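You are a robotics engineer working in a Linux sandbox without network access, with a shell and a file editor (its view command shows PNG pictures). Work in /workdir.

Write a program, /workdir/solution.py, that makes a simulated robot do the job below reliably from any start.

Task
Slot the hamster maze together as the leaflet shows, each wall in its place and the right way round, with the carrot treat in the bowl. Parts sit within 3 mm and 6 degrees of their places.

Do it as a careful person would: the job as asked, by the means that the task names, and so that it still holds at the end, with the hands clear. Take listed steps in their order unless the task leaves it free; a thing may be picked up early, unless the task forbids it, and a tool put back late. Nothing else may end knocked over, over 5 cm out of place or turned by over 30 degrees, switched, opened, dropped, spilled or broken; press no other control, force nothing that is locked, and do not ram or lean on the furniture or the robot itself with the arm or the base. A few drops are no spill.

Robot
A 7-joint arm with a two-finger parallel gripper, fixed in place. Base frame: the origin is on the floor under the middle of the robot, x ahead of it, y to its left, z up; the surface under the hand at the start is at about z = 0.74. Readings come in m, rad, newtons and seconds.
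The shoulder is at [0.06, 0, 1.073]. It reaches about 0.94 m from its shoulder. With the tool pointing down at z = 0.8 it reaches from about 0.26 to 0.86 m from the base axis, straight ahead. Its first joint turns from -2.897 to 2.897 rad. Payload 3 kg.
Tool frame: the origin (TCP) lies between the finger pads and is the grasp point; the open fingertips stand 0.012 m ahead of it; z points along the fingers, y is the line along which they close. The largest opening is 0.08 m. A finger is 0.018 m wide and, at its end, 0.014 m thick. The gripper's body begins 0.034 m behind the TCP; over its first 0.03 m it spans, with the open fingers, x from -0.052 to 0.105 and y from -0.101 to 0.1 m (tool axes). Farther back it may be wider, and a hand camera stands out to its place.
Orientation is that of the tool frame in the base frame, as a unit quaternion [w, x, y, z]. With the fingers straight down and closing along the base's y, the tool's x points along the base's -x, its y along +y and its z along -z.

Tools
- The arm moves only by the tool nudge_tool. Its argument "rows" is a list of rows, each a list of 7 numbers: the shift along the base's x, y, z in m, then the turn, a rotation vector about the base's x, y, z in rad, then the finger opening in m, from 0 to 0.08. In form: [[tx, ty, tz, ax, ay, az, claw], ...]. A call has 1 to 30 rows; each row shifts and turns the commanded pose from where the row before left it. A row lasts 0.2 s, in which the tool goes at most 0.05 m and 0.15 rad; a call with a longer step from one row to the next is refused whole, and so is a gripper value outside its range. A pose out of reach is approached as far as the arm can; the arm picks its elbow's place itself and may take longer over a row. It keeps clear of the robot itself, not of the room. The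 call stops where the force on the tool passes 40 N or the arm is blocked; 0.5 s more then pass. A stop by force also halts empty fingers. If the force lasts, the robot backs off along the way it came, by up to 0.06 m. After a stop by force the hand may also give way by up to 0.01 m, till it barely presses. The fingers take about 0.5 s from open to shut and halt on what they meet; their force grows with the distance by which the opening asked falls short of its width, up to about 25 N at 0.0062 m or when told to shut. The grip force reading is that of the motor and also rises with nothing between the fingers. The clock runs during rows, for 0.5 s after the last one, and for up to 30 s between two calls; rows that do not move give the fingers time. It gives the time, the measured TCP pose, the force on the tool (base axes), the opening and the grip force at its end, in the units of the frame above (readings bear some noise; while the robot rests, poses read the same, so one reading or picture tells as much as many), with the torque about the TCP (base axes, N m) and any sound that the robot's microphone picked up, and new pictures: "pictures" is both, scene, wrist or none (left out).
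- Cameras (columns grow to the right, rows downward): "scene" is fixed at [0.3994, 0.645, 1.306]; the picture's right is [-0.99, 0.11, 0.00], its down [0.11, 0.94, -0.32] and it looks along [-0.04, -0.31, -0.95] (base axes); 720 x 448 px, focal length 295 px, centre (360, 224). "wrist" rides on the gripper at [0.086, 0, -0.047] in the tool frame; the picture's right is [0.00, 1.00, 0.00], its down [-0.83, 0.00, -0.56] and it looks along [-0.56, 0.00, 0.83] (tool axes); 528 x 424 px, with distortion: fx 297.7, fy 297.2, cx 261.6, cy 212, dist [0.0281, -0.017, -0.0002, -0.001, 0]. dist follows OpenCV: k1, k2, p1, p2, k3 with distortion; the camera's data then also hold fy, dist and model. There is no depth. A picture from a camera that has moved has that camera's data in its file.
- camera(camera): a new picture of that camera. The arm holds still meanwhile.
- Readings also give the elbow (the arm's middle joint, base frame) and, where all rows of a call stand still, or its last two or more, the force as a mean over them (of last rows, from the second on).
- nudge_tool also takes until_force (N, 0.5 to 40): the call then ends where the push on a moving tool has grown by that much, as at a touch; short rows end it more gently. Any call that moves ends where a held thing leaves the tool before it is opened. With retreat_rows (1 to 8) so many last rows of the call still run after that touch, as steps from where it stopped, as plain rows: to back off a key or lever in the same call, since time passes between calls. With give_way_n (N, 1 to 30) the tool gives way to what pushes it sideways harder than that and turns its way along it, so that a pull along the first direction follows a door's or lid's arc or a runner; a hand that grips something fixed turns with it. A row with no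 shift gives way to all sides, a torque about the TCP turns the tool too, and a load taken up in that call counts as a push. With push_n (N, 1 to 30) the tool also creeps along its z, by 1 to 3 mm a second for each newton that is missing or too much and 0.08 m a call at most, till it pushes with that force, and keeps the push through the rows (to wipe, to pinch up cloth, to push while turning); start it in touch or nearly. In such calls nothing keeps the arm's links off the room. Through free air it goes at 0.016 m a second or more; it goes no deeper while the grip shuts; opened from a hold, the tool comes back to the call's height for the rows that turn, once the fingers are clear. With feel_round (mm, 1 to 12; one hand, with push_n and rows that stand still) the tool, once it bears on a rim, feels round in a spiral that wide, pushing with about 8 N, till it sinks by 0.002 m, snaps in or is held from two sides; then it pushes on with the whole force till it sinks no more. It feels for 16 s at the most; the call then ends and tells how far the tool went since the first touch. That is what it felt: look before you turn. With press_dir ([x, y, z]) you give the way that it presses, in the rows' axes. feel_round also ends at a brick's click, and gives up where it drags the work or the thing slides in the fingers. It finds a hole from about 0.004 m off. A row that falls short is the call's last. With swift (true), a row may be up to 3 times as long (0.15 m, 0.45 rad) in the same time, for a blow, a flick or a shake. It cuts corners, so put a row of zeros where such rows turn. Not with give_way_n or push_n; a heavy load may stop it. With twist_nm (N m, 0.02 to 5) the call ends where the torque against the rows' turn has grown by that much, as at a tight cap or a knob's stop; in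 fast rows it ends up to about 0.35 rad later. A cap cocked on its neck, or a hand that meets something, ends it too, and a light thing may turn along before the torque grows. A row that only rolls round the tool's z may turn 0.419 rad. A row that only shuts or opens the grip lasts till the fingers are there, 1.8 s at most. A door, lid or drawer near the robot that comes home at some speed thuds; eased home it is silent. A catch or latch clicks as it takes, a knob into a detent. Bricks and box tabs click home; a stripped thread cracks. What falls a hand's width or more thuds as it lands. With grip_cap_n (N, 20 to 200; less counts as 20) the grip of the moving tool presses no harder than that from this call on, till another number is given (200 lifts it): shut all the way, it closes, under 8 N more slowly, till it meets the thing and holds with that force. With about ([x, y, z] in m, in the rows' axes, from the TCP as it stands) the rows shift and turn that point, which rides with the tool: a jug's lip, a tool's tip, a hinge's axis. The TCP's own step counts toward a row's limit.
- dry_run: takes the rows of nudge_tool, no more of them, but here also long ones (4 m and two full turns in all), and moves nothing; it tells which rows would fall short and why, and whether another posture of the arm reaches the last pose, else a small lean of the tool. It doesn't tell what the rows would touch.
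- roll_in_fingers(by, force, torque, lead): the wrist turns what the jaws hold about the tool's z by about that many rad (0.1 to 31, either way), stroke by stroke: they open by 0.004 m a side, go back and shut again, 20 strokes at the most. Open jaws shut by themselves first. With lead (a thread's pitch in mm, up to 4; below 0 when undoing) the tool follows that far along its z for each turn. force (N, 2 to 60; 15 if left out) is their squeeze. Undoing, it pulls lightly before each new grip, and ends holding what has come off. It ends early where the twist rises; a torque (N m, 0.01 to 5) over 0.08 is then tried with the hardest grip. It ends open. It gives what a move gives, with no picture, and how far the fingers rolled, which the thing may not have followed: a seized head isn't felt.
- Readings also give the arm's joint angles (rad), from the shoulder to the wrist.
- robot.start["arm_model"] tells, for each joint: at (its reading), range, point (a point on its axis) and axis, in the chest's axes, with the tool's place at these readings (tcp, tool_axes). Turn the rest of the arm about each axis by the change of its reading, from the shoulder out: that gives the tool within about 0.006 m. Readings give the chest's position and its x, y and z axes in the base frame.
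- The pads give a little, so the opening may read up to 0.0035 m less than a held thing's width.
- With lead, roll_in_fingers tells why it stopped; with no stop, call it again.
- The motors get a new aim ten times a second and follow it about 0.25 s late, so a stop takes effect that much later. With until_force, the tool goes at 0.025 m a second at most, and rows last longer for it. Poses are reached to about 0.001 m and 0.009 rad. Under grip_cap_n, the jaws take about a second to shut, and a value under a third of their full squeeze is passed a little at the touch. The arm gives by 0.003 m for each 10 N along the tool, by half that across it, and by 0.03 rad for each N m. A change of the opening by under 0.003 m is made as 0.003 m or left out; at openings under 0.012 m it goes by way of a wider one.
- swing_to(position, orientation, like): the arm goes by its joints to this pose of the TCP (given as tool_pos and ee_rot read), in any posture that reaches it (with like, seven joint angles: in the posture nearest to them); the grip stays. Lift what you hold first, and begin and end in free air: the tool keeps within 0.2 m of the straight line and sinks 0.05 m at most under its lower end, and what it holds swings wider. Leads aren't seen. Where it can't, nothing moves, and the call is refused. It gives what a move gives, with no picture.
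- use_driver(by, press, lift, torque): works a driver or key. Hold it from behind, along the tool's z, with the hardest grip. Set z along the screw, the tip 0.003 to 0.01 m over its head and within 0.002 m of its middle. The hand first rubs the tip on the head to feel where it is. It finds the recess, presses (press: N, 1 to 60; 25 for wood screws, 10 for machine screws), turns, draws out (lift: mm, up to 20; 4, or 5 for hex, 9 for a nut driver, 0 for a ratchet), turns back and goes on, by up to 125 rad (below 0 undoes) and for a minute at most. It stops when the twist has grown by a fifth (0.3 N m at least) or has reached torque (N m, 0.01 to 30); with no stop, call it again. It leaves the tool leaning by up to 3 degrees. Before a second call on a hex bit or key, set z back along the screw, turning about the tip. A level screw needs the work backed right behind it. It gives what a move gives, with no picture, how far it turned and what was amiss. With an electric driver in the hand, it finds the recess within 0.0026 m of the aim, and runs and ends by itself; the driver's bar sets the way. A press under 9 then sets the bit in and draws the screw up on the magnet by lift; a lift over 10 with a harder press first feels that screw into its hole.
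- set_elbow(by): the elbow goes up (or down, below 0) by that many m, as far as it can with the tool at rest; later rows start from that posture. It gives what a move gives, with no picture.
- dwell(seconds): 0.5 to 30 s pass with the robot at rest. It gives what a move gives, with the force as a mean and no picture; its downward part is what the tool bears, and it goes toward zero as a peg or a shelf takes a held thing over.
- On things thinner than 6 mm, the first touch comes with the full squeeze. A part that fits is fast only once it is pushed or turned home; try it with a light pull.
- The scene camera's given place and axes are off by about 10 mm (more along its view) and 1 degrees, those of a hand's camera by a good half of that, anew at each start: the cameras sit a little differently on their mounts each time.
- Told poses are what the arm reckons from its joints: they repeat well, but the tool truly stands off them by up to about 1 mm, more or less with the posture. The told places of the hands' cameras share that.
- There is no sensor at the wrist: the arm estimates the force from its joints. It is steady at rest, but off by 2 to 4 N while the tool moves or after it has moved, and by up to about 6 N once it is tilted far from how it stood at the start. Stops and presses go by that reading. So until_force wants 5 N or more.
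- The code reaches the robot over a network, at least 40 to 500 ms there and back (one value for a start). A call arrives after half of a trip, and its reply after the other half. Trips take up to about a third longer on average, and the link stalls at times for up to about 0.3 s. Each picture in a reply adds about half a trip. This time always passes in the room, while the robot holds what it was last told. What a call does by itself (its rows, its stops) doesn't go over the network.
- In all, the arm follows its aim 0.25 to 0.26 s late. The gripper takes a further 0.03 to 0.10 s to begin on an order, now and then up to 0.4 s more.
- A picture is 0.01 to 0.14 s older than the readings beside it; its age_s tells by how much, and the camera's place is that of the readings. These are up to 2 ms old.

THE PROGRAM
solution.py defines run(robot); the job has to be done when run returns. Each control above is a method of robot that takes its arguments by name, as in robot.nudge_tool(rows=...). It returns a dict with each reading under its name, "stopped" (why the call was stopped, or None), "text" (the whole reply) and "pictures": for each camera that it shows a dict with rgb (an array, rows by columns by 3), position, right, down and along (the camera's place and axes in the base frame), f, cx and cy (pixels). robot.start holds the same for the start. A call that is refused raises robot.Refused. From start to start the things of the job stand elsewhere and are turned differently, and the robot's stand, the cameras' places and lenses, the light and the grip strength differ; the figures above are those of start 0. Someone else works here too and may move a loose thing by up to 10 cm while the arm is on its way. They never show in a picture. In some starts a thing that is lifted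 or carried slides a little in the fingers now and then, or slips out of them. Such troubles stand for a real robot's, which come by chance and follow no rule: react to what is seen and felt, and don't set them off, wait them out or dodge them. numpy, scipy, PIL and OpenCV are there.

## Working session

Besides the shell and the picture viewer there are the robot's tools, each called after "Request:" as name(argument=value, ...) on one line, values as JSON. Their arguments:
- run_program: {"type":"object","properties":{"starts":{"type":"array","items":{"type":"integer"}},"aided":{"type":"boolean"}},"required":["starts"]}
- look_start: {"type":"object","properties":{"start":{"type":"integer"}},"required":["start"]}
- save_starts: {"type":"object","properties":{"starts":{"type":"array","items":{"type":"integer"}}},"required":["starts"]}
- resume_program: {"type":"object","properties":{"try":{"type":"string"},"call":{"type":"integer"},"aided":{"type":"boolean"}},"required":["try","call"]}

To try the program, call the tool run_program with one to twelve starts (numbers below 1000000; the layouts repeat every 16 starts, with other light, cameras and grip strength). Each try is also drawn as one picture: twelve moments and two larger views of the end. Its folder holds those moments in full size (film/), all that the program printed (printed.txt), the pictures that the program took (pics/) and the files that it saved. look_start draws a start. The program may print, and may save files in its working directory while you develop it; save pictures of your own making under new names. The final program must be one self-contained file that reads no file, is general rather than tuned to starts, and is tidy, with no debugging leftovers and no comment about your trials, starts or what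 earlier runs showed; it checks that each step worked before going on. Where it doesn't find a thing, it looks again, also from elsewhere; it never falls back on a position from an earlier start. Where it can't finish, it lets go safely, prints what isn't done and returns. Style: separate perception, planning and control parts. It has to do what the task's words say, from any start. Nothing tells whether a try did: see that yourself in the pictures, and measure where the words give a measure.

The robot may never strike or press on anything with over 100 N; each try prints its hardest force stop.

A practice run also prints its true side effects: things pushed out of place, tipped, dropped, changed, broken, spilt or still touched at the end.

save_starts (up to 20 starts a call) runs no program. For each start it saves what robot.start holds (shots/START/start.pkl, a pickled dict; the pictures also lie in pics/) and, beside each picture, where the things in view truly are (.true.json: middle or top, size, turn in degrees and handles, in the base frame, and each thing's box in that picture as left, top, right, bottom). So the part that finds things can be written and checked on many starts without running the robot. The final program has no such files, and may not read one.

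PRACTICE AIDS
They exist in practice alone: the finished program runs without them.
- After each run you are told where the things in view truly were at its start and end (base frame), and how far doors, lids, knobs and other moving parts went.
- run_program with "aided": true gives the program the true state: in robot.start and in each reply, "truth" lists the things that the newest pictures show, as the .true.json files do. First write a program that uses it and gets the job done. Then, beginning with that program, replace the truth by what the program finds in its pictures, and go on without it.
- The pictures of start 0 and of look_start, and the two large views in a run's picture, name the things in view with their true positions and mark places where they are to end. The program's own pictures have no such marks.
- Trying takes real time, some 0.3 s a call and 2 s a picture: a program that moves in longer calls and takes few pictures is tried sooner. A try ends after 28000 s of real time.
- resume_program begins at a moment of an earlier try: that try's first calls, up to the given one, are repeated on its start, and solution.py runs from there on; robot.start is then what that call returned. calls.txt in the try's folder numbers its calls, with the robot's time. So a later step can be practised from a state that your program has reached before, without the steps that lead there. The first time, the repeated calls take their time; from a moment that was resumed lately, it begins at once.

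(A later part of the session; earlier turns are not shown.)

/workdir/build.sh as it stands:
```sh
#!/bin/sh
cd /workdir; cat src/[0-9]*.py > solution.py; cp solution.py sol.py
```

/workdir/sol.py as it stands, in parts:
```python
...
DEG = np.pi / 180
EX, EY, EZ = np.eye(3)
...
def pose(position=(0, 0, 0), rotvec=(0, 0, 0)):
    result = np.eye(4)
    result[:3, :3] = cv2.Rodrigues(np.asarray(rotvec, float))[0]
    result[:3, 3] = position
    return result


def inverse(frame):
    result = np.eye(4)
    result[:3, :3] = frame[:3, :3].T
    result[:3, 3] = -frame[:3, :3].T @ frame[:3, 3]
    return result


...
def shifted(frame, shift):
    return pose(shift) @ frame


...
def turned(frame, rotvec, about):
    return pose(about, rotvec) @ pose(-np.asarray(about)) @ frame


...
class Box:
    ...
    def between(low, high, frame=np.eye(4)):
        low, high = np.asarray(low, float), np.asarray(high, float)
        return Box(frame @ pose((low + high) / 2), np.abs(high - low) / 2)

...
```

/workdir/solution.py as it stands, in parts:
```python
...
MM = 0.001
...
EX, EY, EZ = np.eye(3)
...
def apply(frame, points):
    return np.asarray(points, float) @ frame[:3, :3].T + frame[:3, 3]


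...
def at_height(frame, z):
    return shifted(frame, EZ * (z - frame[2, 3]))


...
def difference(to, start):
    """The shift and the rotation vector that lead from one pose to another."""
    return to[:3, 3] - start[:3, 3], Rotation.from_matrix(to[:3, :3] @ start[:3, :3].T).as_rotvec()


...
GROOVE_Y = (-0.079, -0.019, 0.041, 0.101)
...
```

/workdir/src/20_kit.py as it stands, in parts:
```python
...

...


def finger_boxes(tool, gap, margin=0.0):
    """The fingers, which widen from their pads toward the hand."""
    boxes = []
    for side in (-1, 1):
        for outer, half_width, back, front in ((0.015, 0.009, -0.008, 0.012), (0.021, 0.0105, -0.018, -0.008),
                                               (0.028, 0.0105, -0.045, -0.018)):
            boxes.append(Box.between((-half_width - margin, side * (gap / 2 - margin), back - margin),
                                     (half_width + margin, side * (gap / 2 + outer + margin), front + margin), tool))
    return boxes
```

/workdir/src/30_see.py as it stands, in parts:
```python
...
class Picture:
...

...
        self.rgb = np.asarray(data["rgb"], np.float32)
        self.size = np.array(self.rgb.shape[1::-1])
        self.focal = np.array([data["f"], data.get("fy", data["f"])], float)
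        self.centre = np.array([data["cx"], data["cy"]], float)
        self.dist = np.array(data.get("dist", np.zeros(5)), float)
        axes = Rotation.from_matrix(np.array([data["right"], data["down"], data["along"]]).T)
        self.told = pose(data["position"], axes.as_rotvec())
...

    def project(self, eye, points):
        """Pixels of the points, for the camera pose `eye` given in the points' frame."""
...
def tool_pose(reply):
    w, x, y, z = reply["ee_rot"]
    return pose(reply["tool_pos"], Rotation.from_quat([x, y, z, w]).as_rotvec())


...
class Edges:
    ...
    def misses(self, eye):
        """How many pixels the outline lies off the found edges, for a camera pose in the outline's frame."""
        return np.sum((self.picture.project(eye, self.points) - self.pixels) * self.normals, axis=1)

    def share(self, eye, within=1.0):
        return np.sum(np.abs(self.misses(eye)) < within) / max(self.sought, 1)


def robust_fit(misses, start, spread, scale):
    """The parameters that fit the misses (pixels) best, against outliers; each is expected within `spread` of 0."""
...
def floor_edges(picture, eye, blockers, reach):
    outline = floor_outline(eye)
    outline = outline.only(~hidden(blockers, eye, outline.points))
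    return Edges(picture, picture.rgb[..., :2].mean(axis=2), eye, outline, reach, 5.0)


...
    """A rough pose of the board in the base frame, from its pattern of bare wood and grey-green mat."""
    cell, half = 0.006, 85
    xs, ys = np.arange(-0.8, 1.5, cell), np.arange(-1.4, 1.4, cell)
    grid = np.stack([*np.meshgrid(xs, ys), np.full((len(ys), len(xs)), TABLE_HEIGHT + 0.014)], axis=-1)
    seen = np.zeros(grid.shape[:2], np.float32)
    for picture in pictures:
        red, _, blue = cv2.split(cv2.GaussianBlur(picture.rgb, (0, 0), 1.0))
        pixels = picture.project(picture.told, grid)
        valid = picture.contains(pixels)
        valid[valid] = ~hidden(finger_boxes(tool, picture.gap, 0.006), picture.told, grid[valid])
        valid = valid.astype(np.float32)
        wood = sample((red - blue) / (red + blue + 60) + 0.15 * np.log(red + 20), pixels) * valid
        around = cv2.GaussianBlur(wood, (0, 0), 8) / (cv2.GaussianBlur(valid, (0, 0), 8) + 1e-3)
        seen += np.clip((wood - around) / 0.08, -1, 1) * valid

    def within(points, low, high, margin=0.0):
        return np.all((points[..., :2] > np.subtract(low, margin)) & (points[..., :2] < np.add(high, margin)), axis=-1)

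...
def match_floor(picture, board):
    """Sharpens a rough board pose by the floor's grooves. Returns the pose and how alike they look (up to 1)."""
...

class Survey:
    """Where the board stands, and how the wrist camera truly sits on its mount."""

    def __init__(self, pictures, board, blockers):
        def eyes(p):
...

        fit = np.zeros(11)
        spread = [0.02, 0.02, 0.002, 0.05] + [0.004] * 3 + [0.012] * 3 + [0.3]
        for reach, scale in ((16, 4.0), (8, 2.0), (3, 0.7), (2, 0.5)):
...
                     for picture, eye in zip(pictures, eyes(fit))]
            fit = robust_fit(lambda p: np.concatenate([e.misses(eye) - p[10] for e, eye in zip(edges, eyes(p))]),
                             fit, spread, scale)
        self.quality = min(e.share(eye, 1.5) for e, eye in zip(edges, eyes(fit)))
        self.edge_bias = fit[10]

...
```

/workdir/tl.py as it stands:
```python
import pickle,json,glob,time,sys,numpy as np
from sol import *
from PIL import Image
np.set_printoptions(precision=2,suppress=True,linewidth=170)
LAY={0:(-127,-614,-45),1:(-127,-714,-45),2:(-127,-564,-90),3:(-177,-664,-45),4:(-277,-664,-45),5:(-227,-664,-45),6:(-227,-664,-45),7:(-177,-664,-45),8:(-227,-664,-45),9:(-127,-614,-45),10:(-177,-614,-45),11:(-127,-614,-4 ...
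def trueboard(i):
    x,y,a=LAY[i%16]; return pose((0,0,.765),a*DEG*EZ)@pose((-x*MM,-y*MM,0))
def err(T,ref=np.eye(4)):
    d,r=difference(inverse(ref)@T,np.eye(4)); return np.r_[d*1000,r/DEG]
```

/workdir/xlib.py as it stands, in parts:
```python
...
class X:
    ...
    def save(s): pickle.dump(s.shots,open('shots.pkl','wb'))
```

```bash
cd /workdir; python - <<'E'
import re
s=open('src/30_see.py').read()
s=s.replace('''    """A picture with its lens, and the told poses of its camera and of the tool (base frame)."""

    def __init__(self, reply, camera):
        data = reply["pictures"][camera]
''','''    """A picture with its lens, the told pose of its camera (base frame) and the finger opening at the time."""

    def __init__(self, data, gap):
''').replace('''        self.tool = tool_pose(reply)
        self.gap = reply["finger_gap"]
''','''        self.gap = gap
''').replace('def find_board(pictures):','def find_board(pictures, tool):').replace('finger_boxes(picture.tool, picture.gap, 0.006)','finger_boxes(tool, picture.gap, 0.006)')
s=s[:s.index('class Survey')]+'''class Survey:
    """Where the board stands, and how the wrist camera truly sits on its mount."""

    def __init__(self, pictures, board, blockers):
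        def eyes(p):
            self.board, self.mount = board @ pose(p[:3], p[3] * EZ), MOUNT @ pose(p[4:7], p[7:10])
            return [self.tool(picture) @ self.mount for picture in pictures]

        fit = np.zeros(11)
        spread = [0.02, 0.02, 0.002, 0.05] + [0.004] * 3 + [0.012] * 3 + [0.3]
        for reach, scale in ((16, 4.0), (8, 2.0), (3, 0.7), (2, 0.5)):
            edges = [floor_edges(picture, eye, blockers + finger_boxes(self.tool(picture), picture.gap, 0.004), reach)
                     for picture, eye in zip(pictures, eyes(fit))]
            fit = robust_fit(lambda p: np.concatenate([e.misses(eye) - p[10] for e, eye in zip(edges, eyes(p))]),
                             fit, spread, scale)
        self.quality = min(e.share(eye, 1.5) for e, eye in zip(edges, eyes(fit)))
        self.edge_bias = fit[10]

    def tool(self, picture):
        """The tool's pose in the board frame when a wrist picture was taken, as the arm reckons it."""
        return inverse(self.board) @ picture.told @ inverse(MOUNT)


'''
open('src/30_see.py','w').write(s)
s=open('src/20_kit.py').read()
s=s.replace('''

def finger_boxes''','''
MOUNT = np.array([[0, -0.8270, -0.5622, 0.0858],
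                  [1, 0, 0, 0],
                  [0, -0.5622, 0.8270, -0.0478],
                  [0, 0, 0, 1]])


def finger_boxes''',1)
open('src/20_kit.py','w').write(s)
E
./build.sh; cat > t_surv.py <<'E'
from tl import *
bl=[Box.between((-.44,-.045,-.016),(-.168,.116,.068)),Box.between((.18,-.09,-.016),(.37,.12,.056))]
for i in (18,3,4):
    S=pickle.load(open(f'runs/007_start{i}/shots.pkl','rb'))
    P=[Picture(s['pictures']['wrist'],.08) for s in S[:11]]
    b,sc=match_floor(P[0],trueboard(i)@pose((.03,-.04,0),.06*EZ)); print(i,err(b,trueboard(i)),sc)
    for sub in ([0,1,4,9],[0,1,3,9,10],[2,5,7,10,8],range(11)):
        t=time.time();sv=Survey([P[k] for k in sub],b,bl)
        print(' board',err(sv.board,trueboard(i))[[0,1,2,5]],'mount',sv.mount[:3,3]*1000,err(sv.mount,MOUNT)[3:],round(sv.quality,2),round(sv.edge_bias,2),round(time.time()-t,1))
    for p,s in zip(P,S):
        tool=sv.tool(p);eye=tool@sv.mount; e=floor_edges(p,eye,bl+finger_boxes(tool,.08,.004),2)
        f=lambda q:shifted(turned(eye,q[3:6],tool[:3,3]),q[:3])
        q=robust_fit(lambda q:e.misses(f(q))-q[6],np.zeros(7),[.003]*3+[.01]*3+[.3],.5)
        print('    ',q[:3]*1000,q[3:6]/DEG,round(q[6],2),len(e.points),np.median(np.abs(e.misses(eye)-sv.edge_bias)).round(2),np.median(np.abs(e.misses(f(q))-q[6])).round(2))
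E
python t_surv.py; python - <<'E'
from tl import *
import re
S=pickle.load(open(f'runs/004_start2/shots.pkl','rb'))
L=[l for l in open('runs/004_start2/printed.txt') if l.startswith('t ')]
L=[l for k,l in enumerate(L) if k not in (0,1,10,16,18,24,25)]
for s,l in list(zip(S,L))[8:]:
    T=inverse(trueboard(2))@Picture(s['pictures']['wrist'],0).told@inverse(MOUNT)
    v=[np.array(x.split(),float) for x in re.findall(r'\[(.*?)\]',l)]
    c=T[:3,3]*1000+[0,0,765]
    print('cam-aim',c-v[0],'reading-cam',v[1]-c,'tool frame',T[:3,:3].T@(v[1]-c))
E
```

```text
18 [-1.77 -4.24  0.    0.    0.    0.44] 0.9171150922775269
 board [ 0.23 -0.25  0.29  0.15] mount [ 83.6   -1.17 -46.67] [-0.41 -0.2   0.24] 0.86 0.18 0.2
 board [ 0.24 -0.24  0.26  0.06] mount [ 83.65  -1.27 -46.7 ] [-0.41 -0.19  0.35] 0.85 0.19 0.2
 board [ 0.24 -0.32 -0.05  0.05] mount [ 83.86  -1.11 -46.14] [-0.46 -0.22  0.38] 0.84 0.15 0.2
 board [ 0.28 -0.3   0.2   0.09] mount [ 83.74  -1.16 -46.46] [-0.43 -0.21  0.33] 0.82 0.16 0.4
     [ 0.49  0.05 -0.  ] [0.02 0.08 0.02] 0.17 327 0.12 0.1
     [0.27 0.36 0.14] [-0.07  0.05  0.  ] 0.21 314 0.16 0.11
     [ 0.51  0.02 -0.2 ] [0.06 0.14 0.02] 0.09 328 0.19 0.13
     [ 0.54 -0.11 -0.01] [0.02 0.14 0.03] 0.21 296 0.16 0.09
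     [ 0.76  0.03 -0.2 ] [-0.03  0.12  0.04] 0.18 282 0.21 0.09
     [ 0.57  0.2  -0.03] [-0.03  0.19  0.02] 0.19 263 0.18 0.11
     [ 0.38 -0.05 -0.07] [0.03 0.17 0.04] 0.13 193 0.18 0.1
     [ 0.59 -0.07 -0.07] [ 0.03  0.11 -0.01] 0.13 229 0.17 0.1
     [ 0.04 -0.07  0.15] [0.   0.01 0.  ] 0.21 284 0.12 0.07
     [ 0.33 -0.04  0.31] [-0.    0.01  0.05] 0.19 260 0.16 0.08
     [ 0.11 -0.28 -0.02] [0.07 0.03 0.01] 0.15 272 0.11 0.1
3 [ 0.34 -5.21  0.    0.    0.   -0.56] 0.83533775806427
 board [ 0.71  0.16 -0.24  0.07] mount [ 83.54  -2.89 -50.63] [-0.27  0.49 -0.1 ] 0.81 0.3 0.2
 board [ 0.7   0.16 -0.31  0.06] mount [ 83.47  -3.09 -50.59] [-0.26  0.51 -0.06] 0.79 0.3 0.2
 board [ 0.75  0.27 -0.05 -0.11] mount [ 83.7   -3.1  -50.52] [-0.33  0.44  0.1 ] 0.77 0.25 0.2
 board [ 0.78  0.18 -0.08 -0.16] mount [ 83.72  -2.83 -50.68] [-0.31  0.41  0.12] 0.82 0.28 0.5
     [ 0.54  0.24 -0.13] [-0.04  0.08  0.01] 0.25 306 0.15 0.14
     [ 0.16  0.31 -0.19] [-0.11  0.09 -0.  ] 0.32 287 0.21 0.12
     [ 0.3  -0.11 -0.29] [0.08 0.03 0.  ] 0.14 321 0.23 0.19
     [0.23 0.15 0.04] [-0.02  0.07 -0.01] 0.34 305 0.17 0.09
     [-0.06  0.26  0.07] [-0.05  0.04  0.01] 0.29 265 0.15 0.08
     [ 0.46  0.01 -0.26] [-0.08  0.12 -0.01] 0.27 240 0.27 0.1
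     [0.43 0.22 0.15] [-0.08  0.05  0.06] 0.25 188 0.2 0.1
     [ 0.48  0.11 -0.26] [-0.03  0.04 -0.02] 0.26 221 0.25 0.09
     [0.3  0.22 0.19] [-0.04  0.09  0.02] 0.32 302 0.19 0.09
     [0.32 0.05 0.2 ] [-0.02  0.08  0.06] 0.28 256 0.18 0.1
     [0.19 0.29 0.1 ] [-0.08  0.01 -0.03] 0.25 247 0.14 0.11
4 [-4.09  2.34  0.    0.    0.   -0.56] 0.8891934156417847
 board [-0.37 -0.64  1.26  0.2 ] mount [ 90.33  -7.12 -45.95] [-0.62  0.58 -0.31] 0.94 -0.07 0.2
 board [-0.38 -0.81  1.14  0.08] mount [ 90.52  -6.61 -45.82] [-0.62  0.48 -0.2 ] 0.95 -0.08 0.2
 board [-0.24 -0.68  0.17 -0.14] mount [ 90.46  -6.36 -44.91] [-0.64  0.38 -0.02] 0.92 -0.11 0.2
 board [-0.29 -0.65  0.84  0.11] mount [ 90.24  -7.07 -45.61] [-0.61  0.55 -0.21] 0.93 -0.09 0.5
     [-0.29 -0.49  0.01] [ 0.09 -0.07 -0.02] -0.01 335 0.14 0.11
     [-0.64  0.01 -0.23] [ 0.03 -0.13  0.02] -0.1 344 0.18 0.1
     [-0.06 -0.32  0.17] [ 0.1   0.02 -0.01] -0.09 328 0.23 0.1
     [0.05 0.07 0.14] [-0.01  0.01 -0.01] -0.06 335 0.1 0.06
     [ 0.42 -0.04  0.07] [-0.01  0.08  0.02] -0.08 302 0.08 0.07
     [ 0.34  0.23 -0.3 ] [-0.03  0.09  0.02] -0.12 288 0.13 0.09
     [ 0.18 -0.11  0.02] [-0.    0.09 -0.01] -0.14 223 0.21 0.09
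     [-0.21 -0.08 -0.05] [ 0.04 -0.02 -0.02] -0.15 252 0.13 0.09
     [-0.34 -0.53  0.04] [ 0.09 -0.09 -0.01] -0.07 326 0.17 0.05
     [-0.03 -0.45 -0.21] [ 0.14 -0.04 -0.01] -0.11 297 0.12 0.07
     [ 0.06 -0.61 -0.15] [ 0.2  -0.07  0.  ] -0.12 282 0.14 0.08
cam-aim [ 0.09 -0.12 -0.64] reading-cam [-0.09 -0.08 -0.06] tool frame [0.08 0.09 0.06]
cam-aim [-0.52  0.06 -0.37] reading-cam [0.12 0.14 0.07] tool frame [-0.14 -0.12 -0.07]
cam-aim [-0.88  0.28  0.36] reading-cam [ 0.08 -0.38 -0.56] tool frame [ 0.38 -0.08  0.56]
cam-aim [-0.72 -0.23 -0.05] reading-cam [ 0.32  0.13 -0.05] tool frame [-0.13 -0.32  0.05]
cam-aim [-0.74 -0.79  0.29] reading-cam [ 0.04  0.59 -0.59] tool frame [-0.8  -0.04  0.21]
cam-aim [-0.65 -0.33 -0.24] reading-cam [ 0.45  0.43 -0.16] tool frame [-0.45 -0.45 -0.08]
cam-aim [-0.2  -0.94  0.71] reading-cam [-0.1   0.34 -0.31] tool frame [0.1  0.34 0.31]
cam-aim [-0.49 -1.01  1.01] reading-cam [ 0.59  0.21 -0.31] tool frame [-0.59  0.21  0.31]
cam-aim [-0.82 -1.17  0.47] reading-cam [ 0.62  0.07 -0.27] tool frame [-0.62  0.07  0.27]
cam-aim [-0.7  -0.86  0.29] reading-cam [ 0.7   0.16 -0.29] tool frame [-0.7   0.16  0.29]
cam-aim [-0.21 -1.03  0.78] reading-cam [ 0.21  0.13 -0.38] tool frame [-0.21  0.13  0.38]
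cam-aim [-1.   -0.59  0.99] reading-cam [ 0.6   0.09 -0.69] tool frame [ 0.59 -0.09  0.69]
cam-aim [-1.07 -0.33  1.44] reading-cam [ 0.47  0.03 -0.14] tool frame [ 0.46 -0.03  0.14]
cam-aim [-1.57 -0.18  1.35] reading-cam [0.37 0.18 0.05] tool frame [ 0.37 -0.18 -0.05]
```

```bash
cd /workdir
python - <<'E'
s=open('/workdir/src/30_see.py').read()
s=s.replace("board @ pose(p[:3], p[3] * EZ), MOUNT @ pose(p[4:7], p[7:10])","board @ pose(p[:3], p[3:6]), MOUNT @ pose(p[6:9], p[9:12])")
s=s.replace("fit = np.zeros(11)","fit = np.zeros(13)").replace("[0.02, 0.02, 0.002, 0.05] +","[0.02, 0.02, 0.002, 0.001, 0.001, 0.05] +").replace("p[10]","p[12]").replace("fit[10]","fit[12]")
open('/workdir/src/30_see.py','w').write(s)
E
cat > src/60_arm.py <<'E'
# ----------------------------------------------------------------------------------------------
# Control
# ----------------------------------------------------------------------------------------------

class Arm:
    """Moves the tool. Poses and forces are in `frame`: the base frame at first, later the board's."""

    def __init__(self, robot):
        self.robot, self.reply = robot, robot.start
        self.frame = np.eye(4)
        self.commanded = tool_pose(self.reply)
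        self.opening = min(self.reply["finger_gap"], 0.08)

    @property
    def tool(self):
        return inverse(self.frame) @ tool_pose(self.reply)

    @property
    def aim(self):
        return inverse(self.frame) @ self.commanded

    @property
    def force(self):
        return self.frame[:3, :3].T @ self.reply.get("mean force", self.reply["contact_force"])

    @property
    def gap(self):
        return self.reply["finger_gap"]

    @property
    def joints(self):
        return np.array(self.reply["joint angles"])

    def move(self, *poses, pace=0.04, turn=0.14, rest=1, **options):
        """Goes straight through the poses at up to `pace` m a row. Returns why it was stopped, or None."""
        rows = []
        for target in poses:
            shift, rotvec = difference(self.frame @ target, self.commanded)
            count = max(1, int(np.ceil(max(np.linalg.norm(shift) / pace, np.linalg.norm(rotvec) / turn))))
            shares = np.r_[0.5, np.ones(count - 1), 0.5] / count if count > 1 else [1.0]
            rows += [[*(share * shift), *(share * rotvec), self.opening] for share in shares]
            self.commanded = self.frame @ target
        rows = np.array(rows + [[0] * 6 + [self.opening]] * rest, float)
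        for part in np.array_split(rows, -(-len(rows) // 30)):
            self.reply = self.robot.nudge_tool(rows=part.tolist(), **options)
            if self.reply["stopped"]:
                self.commanded = tool_pose(self.reply)
                break
        return self.reply["stopped"]

    def grip(self, opening, **options):
        self.opening = opening
        self.move(rest=1, **options)

    def swing(self, target, joints):
        target = self.frame @ target
        x, y, z, w = Rotation.from_matrix(target[:3, :3]).as_quat().tolist()
        self.reply = self.robot.swing_to(position=target[:3, 3].tolist(), orientation=[w, x, y, z],
                                         like=joints.tolist())
        self.commanded = tool_pose(self.reply) if self.reply["stopped"] else target

    def look(self, camera="wrist"):
        return Picture(self.robot.camera(camera=camera)["pictures"][camera], self.gap)


E
cat > src/50_plan.py <<'E'
# ----------------------------------------------------------------------------------------------
# Planning
# ----------------------------------------------------------------------------------------------

def tool_down(position, yaw=0.0, lean=0.0):
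    """Fingers down, closing along x with the camera toward -y; then leant (camera lower) and turned about z."""
    down = np.array([[0, -1, 0, 0], [-1, 0, 0, 0], [0, 0, -1, 0], [0, 0, 0, 1.0]])
    return pose(position, yaw * EZ) @ pose(rotvec=lean * EX) @ down


def viewpoint(target, distance, yaw=0.0, lean=0.0):
    """The tool pose that shows the target from a distance, in the part of the picture that is free of the fingers."""
    return tool_down(target, yaw, lean) @ pose(-MOUNT[:3, 3] - distance * np.array([-0.45, 0, 0.89]))


E
cat > xsetup.py <<'E'
np.set_printoptions(precision=2,suppress=True,linewidth=170)
BL=[Box.between((-.44,-.045,-.016),(-.168,.116,.068)),Box.between((.18,-.09,-.016),(.37,.12,.056))]
def setup(robot):
    arm=Arm(robot)
    b=find_board([Picture(robot.start['pictures'][c],arm.gap) for c in('scene','wrist')],arm.tool)
    arm.frame=b; P=[]
    for t,d,y,l in (((0,-.02,0),.3,0,-10),((-.11,-.04,0),.27,0,-25),((.11,-.04,0),.27,0,-25),((0,-.02,0),.22,-45,0),((0,-.02,0),.22,90,0)):
        arm.move(viewpoint(t,d,y*DEG,l*DEG),rest=2); P.append(arm.look())
        if len(P)==1: arm.frame,sc=match_floor(P[0],b)
    sv=Survey(P,arm.frame,BL); arm.frame=sv.board
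    print(sv.board[:3,3]*1000,Rotation.from_matrix(sv.board[:3,:3]).as_rotvec()/DEG,sv.quality)
    return arm,sv
def rep(arm,tag=''):
    d,r=difference(arm.tool,arm.aim)
    print(tag,'at',arm.tool[:3,3]*1000,'d',d*1000,'r',r/DEG,'F',arm.force,'T',arm.frame[:3,:3].T@arm.reply['torque'],arm.gap,(arm.reply['stopped'] or '')[:50],[l for l in arm.reply['text'].split('\n') if 'sound' in l or 'hear' in l])
def truth(arm,name):
    arm.move(rest=1,pictures='wrist')
    for t in arm.reply.get('truth',[]):
        if name in t['name']: print('   TRUE',t['name'],apply(inverse(arm.frame),t['centre'])*1000,t['yaw'],t['tilt'],t['foot_top_z'])
def align(arm,sv,T,bl=[]):
    for k in range(3):
        p=arm.look(); tool=sv.tool(p); eye=tool@sv.mount
        e=floor_edges(p,eye,BL+bl+finger_boxes(tool,p.gap,.004)+[Box.between((-.2,-.003,-.015),(.2,.003,.08),tool)],4)
        f=lambda q:shifted(turned(tool,q[3:6],tool[:3,3]),q[:3])
        q=robust_fit(lambda q:e.misses(f(q)@sv.mount)-q[6],np.zeros(7),[.001]*3+[.002]*3+[.3],.5)
        d,r=difference(T,f(q)); print('  align kin',q[:3]*1000,q[3:6]/DEG,'off',d*1000,r/DEG)
        if np.abs(d[:2]).max()<.0003 and np.abs(r).max()<.002: break
        arm.move(shifted(turned(arm.aim,r,arm.aim[:3,3]),d),rest=2)
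E
./build.sh; cat xsetup.py >> solution.py; cat >> solution.py <<'E'
def run(robot):
    arm,sv=setup(robot)
    r=robot.dry_run(rows=[[.1,0,0,0,0,0,.08],[.6,0,0,0,0,0,.08]]); print(r)
    r=robot.dry_run(rows=[[.01,0,0,0,0,0,.08]]); print(r)
    arm.opening=.025
    for name,ry,gy,ox in (('brown',.061,.101,0),('blue',-.039,.041,.04),('green',.011,-.079,0),('yellow',.111,-.019,0)):
        G=tool_down((-.303+ox,ry,.057),90*DEG)
        arm.move(at_height(arm.aim,.16),at_height(G,.16),at_height(G,.085)); arm.move(G,pace=.015); arm.grip(0); rep(arm,'grip')
        W=inverse(sv.tool(arm.look()))@pose((-.303,ry,-.016)); print(W[:3,3]*1000)
        arm.move(at_height(G,.075),pace=.008); 
        D=tool_down((-W[0,3],gy,W[2,3]+.003),90*DEG)
        arm.move(at_height(G,.165),at_height(D,.165),at_height(D,.1)); arm.move(D,pace=.015,rest=2)
        align(arm,sv,D,[Box.between((-.135,y-.004,0),(.135,y+.004,.072)) for y in GROOVE_Y] if name!='brown' else []); A=arm.aim; rep(arm,'above')
        if name=='brown':
            for dx,dy in ((0,1),(0,-1),(0,1.6),(0,-1.6),(0,2.2),(0,-2.2),(2,0),(-2,0),(3.5,0),(-3.5,0)):
                arm.move(shifted(A,(dx*MM,dy*MM,0))); arm.move(shifted(A,(dx*MM,dy*MM,-.010)),pace=.002,rest=2); rep(arm,f'{dx},{dy}')
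                arm.move(shifted(A,(dx*MM,dy*MM,0)),pace=.005)
            arm.move(A)
        for z in (.008,.014,.017,.021):
            arm.move(shifted(A,(0,0,-z)),pace=.002,rest=2); rep(arm,f'z{z}')
        truth(arm,name+' long')
        if name=='blue':
            arm.move(shifted(A,(0,0,-.012)),pace=.002,rest=2); rep(arm,'pull')
            arm.move(shifted(A,(0,0,-.019)),pace=.002,rest=2); rep(arm,'push')
        arm.move(shifted(A,(0,0,-.016)),pace=.002)
        arm.grip(.025); arm.move(at_height(arm.aim,.12)); truth(arm,name+' long')
    G=tool_down((.185,.016,.045))
    arm.move(at_height(arm.aim,.16),at_height(G,.16),at_height(G,.075)); arm.move(G,pace=.015); arm.grip(0); rep(arm,'grip')
    W=inverse(sv.tool(arm.look()))@pose((.185,.016,-.016)); print(W[:3,3]*1000)
    D=tool_down((0,.011+W[0,3],W[2,3]+.073))
    arm.move(at_height(G,.06),pace=.008); arm.move(at_height(G,.15),at_height(D,.15)); arm.move(D,pace=.015,rest=2)
    align(arm,sv,D,[Box.between((-.135,y-.004,0),(.135,y+.004,.072)) for y in GROOVE_Y]); A=arm.aim; rep(arm,'above')
    for z in (.006,.01,.02,.035,.05,.065,.072,.076):
        arm.move(shifted(A,(0,0,-z)),pace=.003,rest=2); rep(arm,f'z{z}')
        if arm.force[2]>15: break
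    truth(arm,'white'); arm.grip(.025); arm.move(at_height(arm.aim,.14)); truth(arm,'white')
E
```

```text
(no output)
```

Request:
run_program(starts=[15], aided=true)

```text
start 15: the program ran to its end; ended at 260 s after 158 calls; force stops 0; side effects: none; picture: runs/008_start15/film.png
truly, at the start (base frame, m): green long wall middle [0.317, 0.566, 0.79], turned -45.0 degrees; yellow long wall middle [0.388, 0.637, 0.79], turned -45.0 degrees; blue long wall middle [0.282, 0.531, 0.79], turned -45.0 degrees; brown long wall middle [0.353, 0.602, 0.79], turned -45.0 degrees; brown cross wall middle [0.698, 0.193, 0.784], turned -45.0 degrees; red cross wall middle [0.762, 0.129, 0.784], turned -45.0 degrees; white cross wall middle [0.666, 0.225, 0.784], turned -45.0 degrees; pink cross wall middle [0.73, 0.161, 0.784], turned -45.0 degrees; brown cross wall middle [0.793, 0.098, 0.784], turned -45.0 degrees; green marker post middle [0.192, 0.522, 0.809], turned -45.0 degrees; red marker post middle [0.235, 0.479, 0.809], turned -45.0 degrees; treat bowl middle [0.214, 0.422, 0.762], turned -106.0 degrees; carrot treat middle [0.504, 0.159, 0.756], turned -145.0 degrees; maze floor middle [0.524, 0.344, 0.757], turned -45.0 degrees
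truly, at the end (base frame, m): green long wall middle [0.469, 0.289, 0.794], turned -45.0 degrees; yellow long wall middle [0.511, 0.332, 0.794], turned -45.0 degrees; blue long wall middle [0.554, 0.374, 0.794], turned -45.0 degrees; brown long wall middle [0.596, 0.416, 0.794], turned -45.0 degrees; brown cross wall middle [0.698, 0.193, 0.784], turned -45.0 degrees; white cross wall middle [0.532, 0.353, 0.8], turned -45.0 degrees; green marker post middle [0.193, 0.523, 0.809], turned -45.0 degrees; red marker post middle [0.236, 0.481, 0.809], turned -45.0 degrees; treat bowl middle [0.215, 0.423, 0.762], turned -106.0 degrees; carrot treat middle [0.504, 0.16, 0.756], turned -145.0 degrees; maze floor middle [0.525, 0.345, 0.757], turned -45.0 degrees; hamster maze work board middle [0.5, 0.349, 0.752], turned -45.0 degrees; leaflet middle [0.77, 0.561, 0.873], turned -62.0 degrees
 [ -1.24 -18.83  76.85] d [-0.02  0.87  0.53] r [-0.31 -0.09 -0.12] F [ 0.68  0.6  -1.2 ] T [ 0.09  0.15 -0.05] 0.004  []
z0.008 at [ -1.24 -18.52  68.65] d [-0.01  1.17  0.33] r [ 0.26  0.02 -0.22] F [ 2.24 -1.75  6.59] T [ 0.2   0.16 -0.11] 0.004  []
z0.014 at [ -1.09 -18.23  63.55] d [0.13 1.47 1.23] r [ 0.31 -0.08 -0.22] F [ 3.71  0.36 -0.53] T [ 0.28  0.42 -0.06] 0.004  []
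z0.017 at [ -1.44 -18.01  61.75] d [-0.22  1.69  2.43] r [ 0.09 -0.17 -0.22] F [ 1.57 -2.06  3.83] T [ 0.25 -0.03 -0.08] 0.004  []
z0.021 at [ -1.44 -17.87  61.76] d [-0.22  1.83  6.43] r [ 0.2  -0.13 -0.22] F [ 0.47 -1.88 13.01] T [ 0.01  0.18 -0.12] 0.004  []
   TRUE yellow long wall [  0.78 -17.15  29.36] -45.0 0 [0.753, 0.835]
   TRUE yellow long wall [  0.78 -17.15  29.36] -45.0 0 [0.753, 0.835]
grip at [184.74  16.93  46.3 ] d [-0.26  0.93  1.3 ] r [-0.32  0.02 -0.07] F [ 0.67  1.66 -1.71] T [ 0.01  0.22 -0.05] 0.004  []
[ 1.09 -0.38 62.38]
  align kin [ 0.04 -0.72 -0.3 ] [-0.05  0.09  0.1 ] off [ 0.71 -0.69 -0.74] [ 0.25 -0.1  -0.12]
  align kin [ 0.2  -0.79 -0.37] [-0.03  0.08  0.1 ] off [0.55 0.43 0.17] [-0.28 -0.17 -0.12]
  align kin [ 0.11 -0.78 -0.19] [-0.05  0.07  0.09] off [-0.44 -0.92  0.11] [0.16 0.44 0.37]
above at [ -0.39  12.42 135.53] d [-1.21  1.51  0.61] r [-0.25 -0.24 -0.2 ] F [ 0.93 -0.29 -1.46] T [0.06 0.12 0.03] 0.004  []
z0.006 at [ -0.24  12.43 130.03] d [-1.06  1.53  1.11] r [-0.25 -0.24 -0.2 ] F [ 1.63  0.95 -1.14] T [-0.02  0.29 -0.02] 0.004  []
z0.01 at [ -0.1   12.59 126.13] d [-0.92  1.68  1.21] r [-0.25 -0.24 -0.2 ] F [ 0.65  1.69 -1.54] T [-0.08  0.19 -0.01] 0.004  []
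z0.02 at [  0.05  12.75 115.13] d [-0.77  1.85  0.21] r [-0.25 -0.24 -0.2 ] F [ 0.49  1.08 -1.38] T [0.13 0.23 0.2 ] 0.004  []
z0.035 at [ -0.15  12.58 101.23] d [-0.97  1.67  1.31] r [-0.25 -0.24 -0.2 ] F [ 0.71 -0.25 -1.89] T [0.1  0.17 0.07] 0.004  []
z0.05 at [-0.28 12.62 85.53] d [-1.09  1.71  0.61] r [-0.25 -0.24 -0.2 ] F [ 1.09 -0.66 -0.68] T [0.21 0.28 0.09] 0.004  []
z0.065 at [-0.27 12.51 71.23] d [-1.08  1.61  1.31] r [ 0.01 -0.22  0.06] F [ 0.16 -0.49  0.38] T [0.3  0.16 0.14] 0.004  []
z0.072 at [-0.12 12.39 63.73] d [-0.94  1.48  0.81] r [-0.25 -0.24 -0.2 ] F [ 0.76  0.83 -1.69] T [ 0.11  0.21 -0.07] 0.004  []
z0.076 at [-0.19 12.89 62.03] d [-1.    1.98  3.11] r [-0.39 -0.3  -0.05] F [-0.21 -1.13  2.87] T [-0.07  0.   -0.07] 0.004  []
   TRUE white cross wall [ 0.82 12.53 35.43] -45.0 0 [0.765, 0.835]
   TRUE white cross wall [ 0.82 12.53 35.43] -45.0 0 [0.765, 0.835]
```

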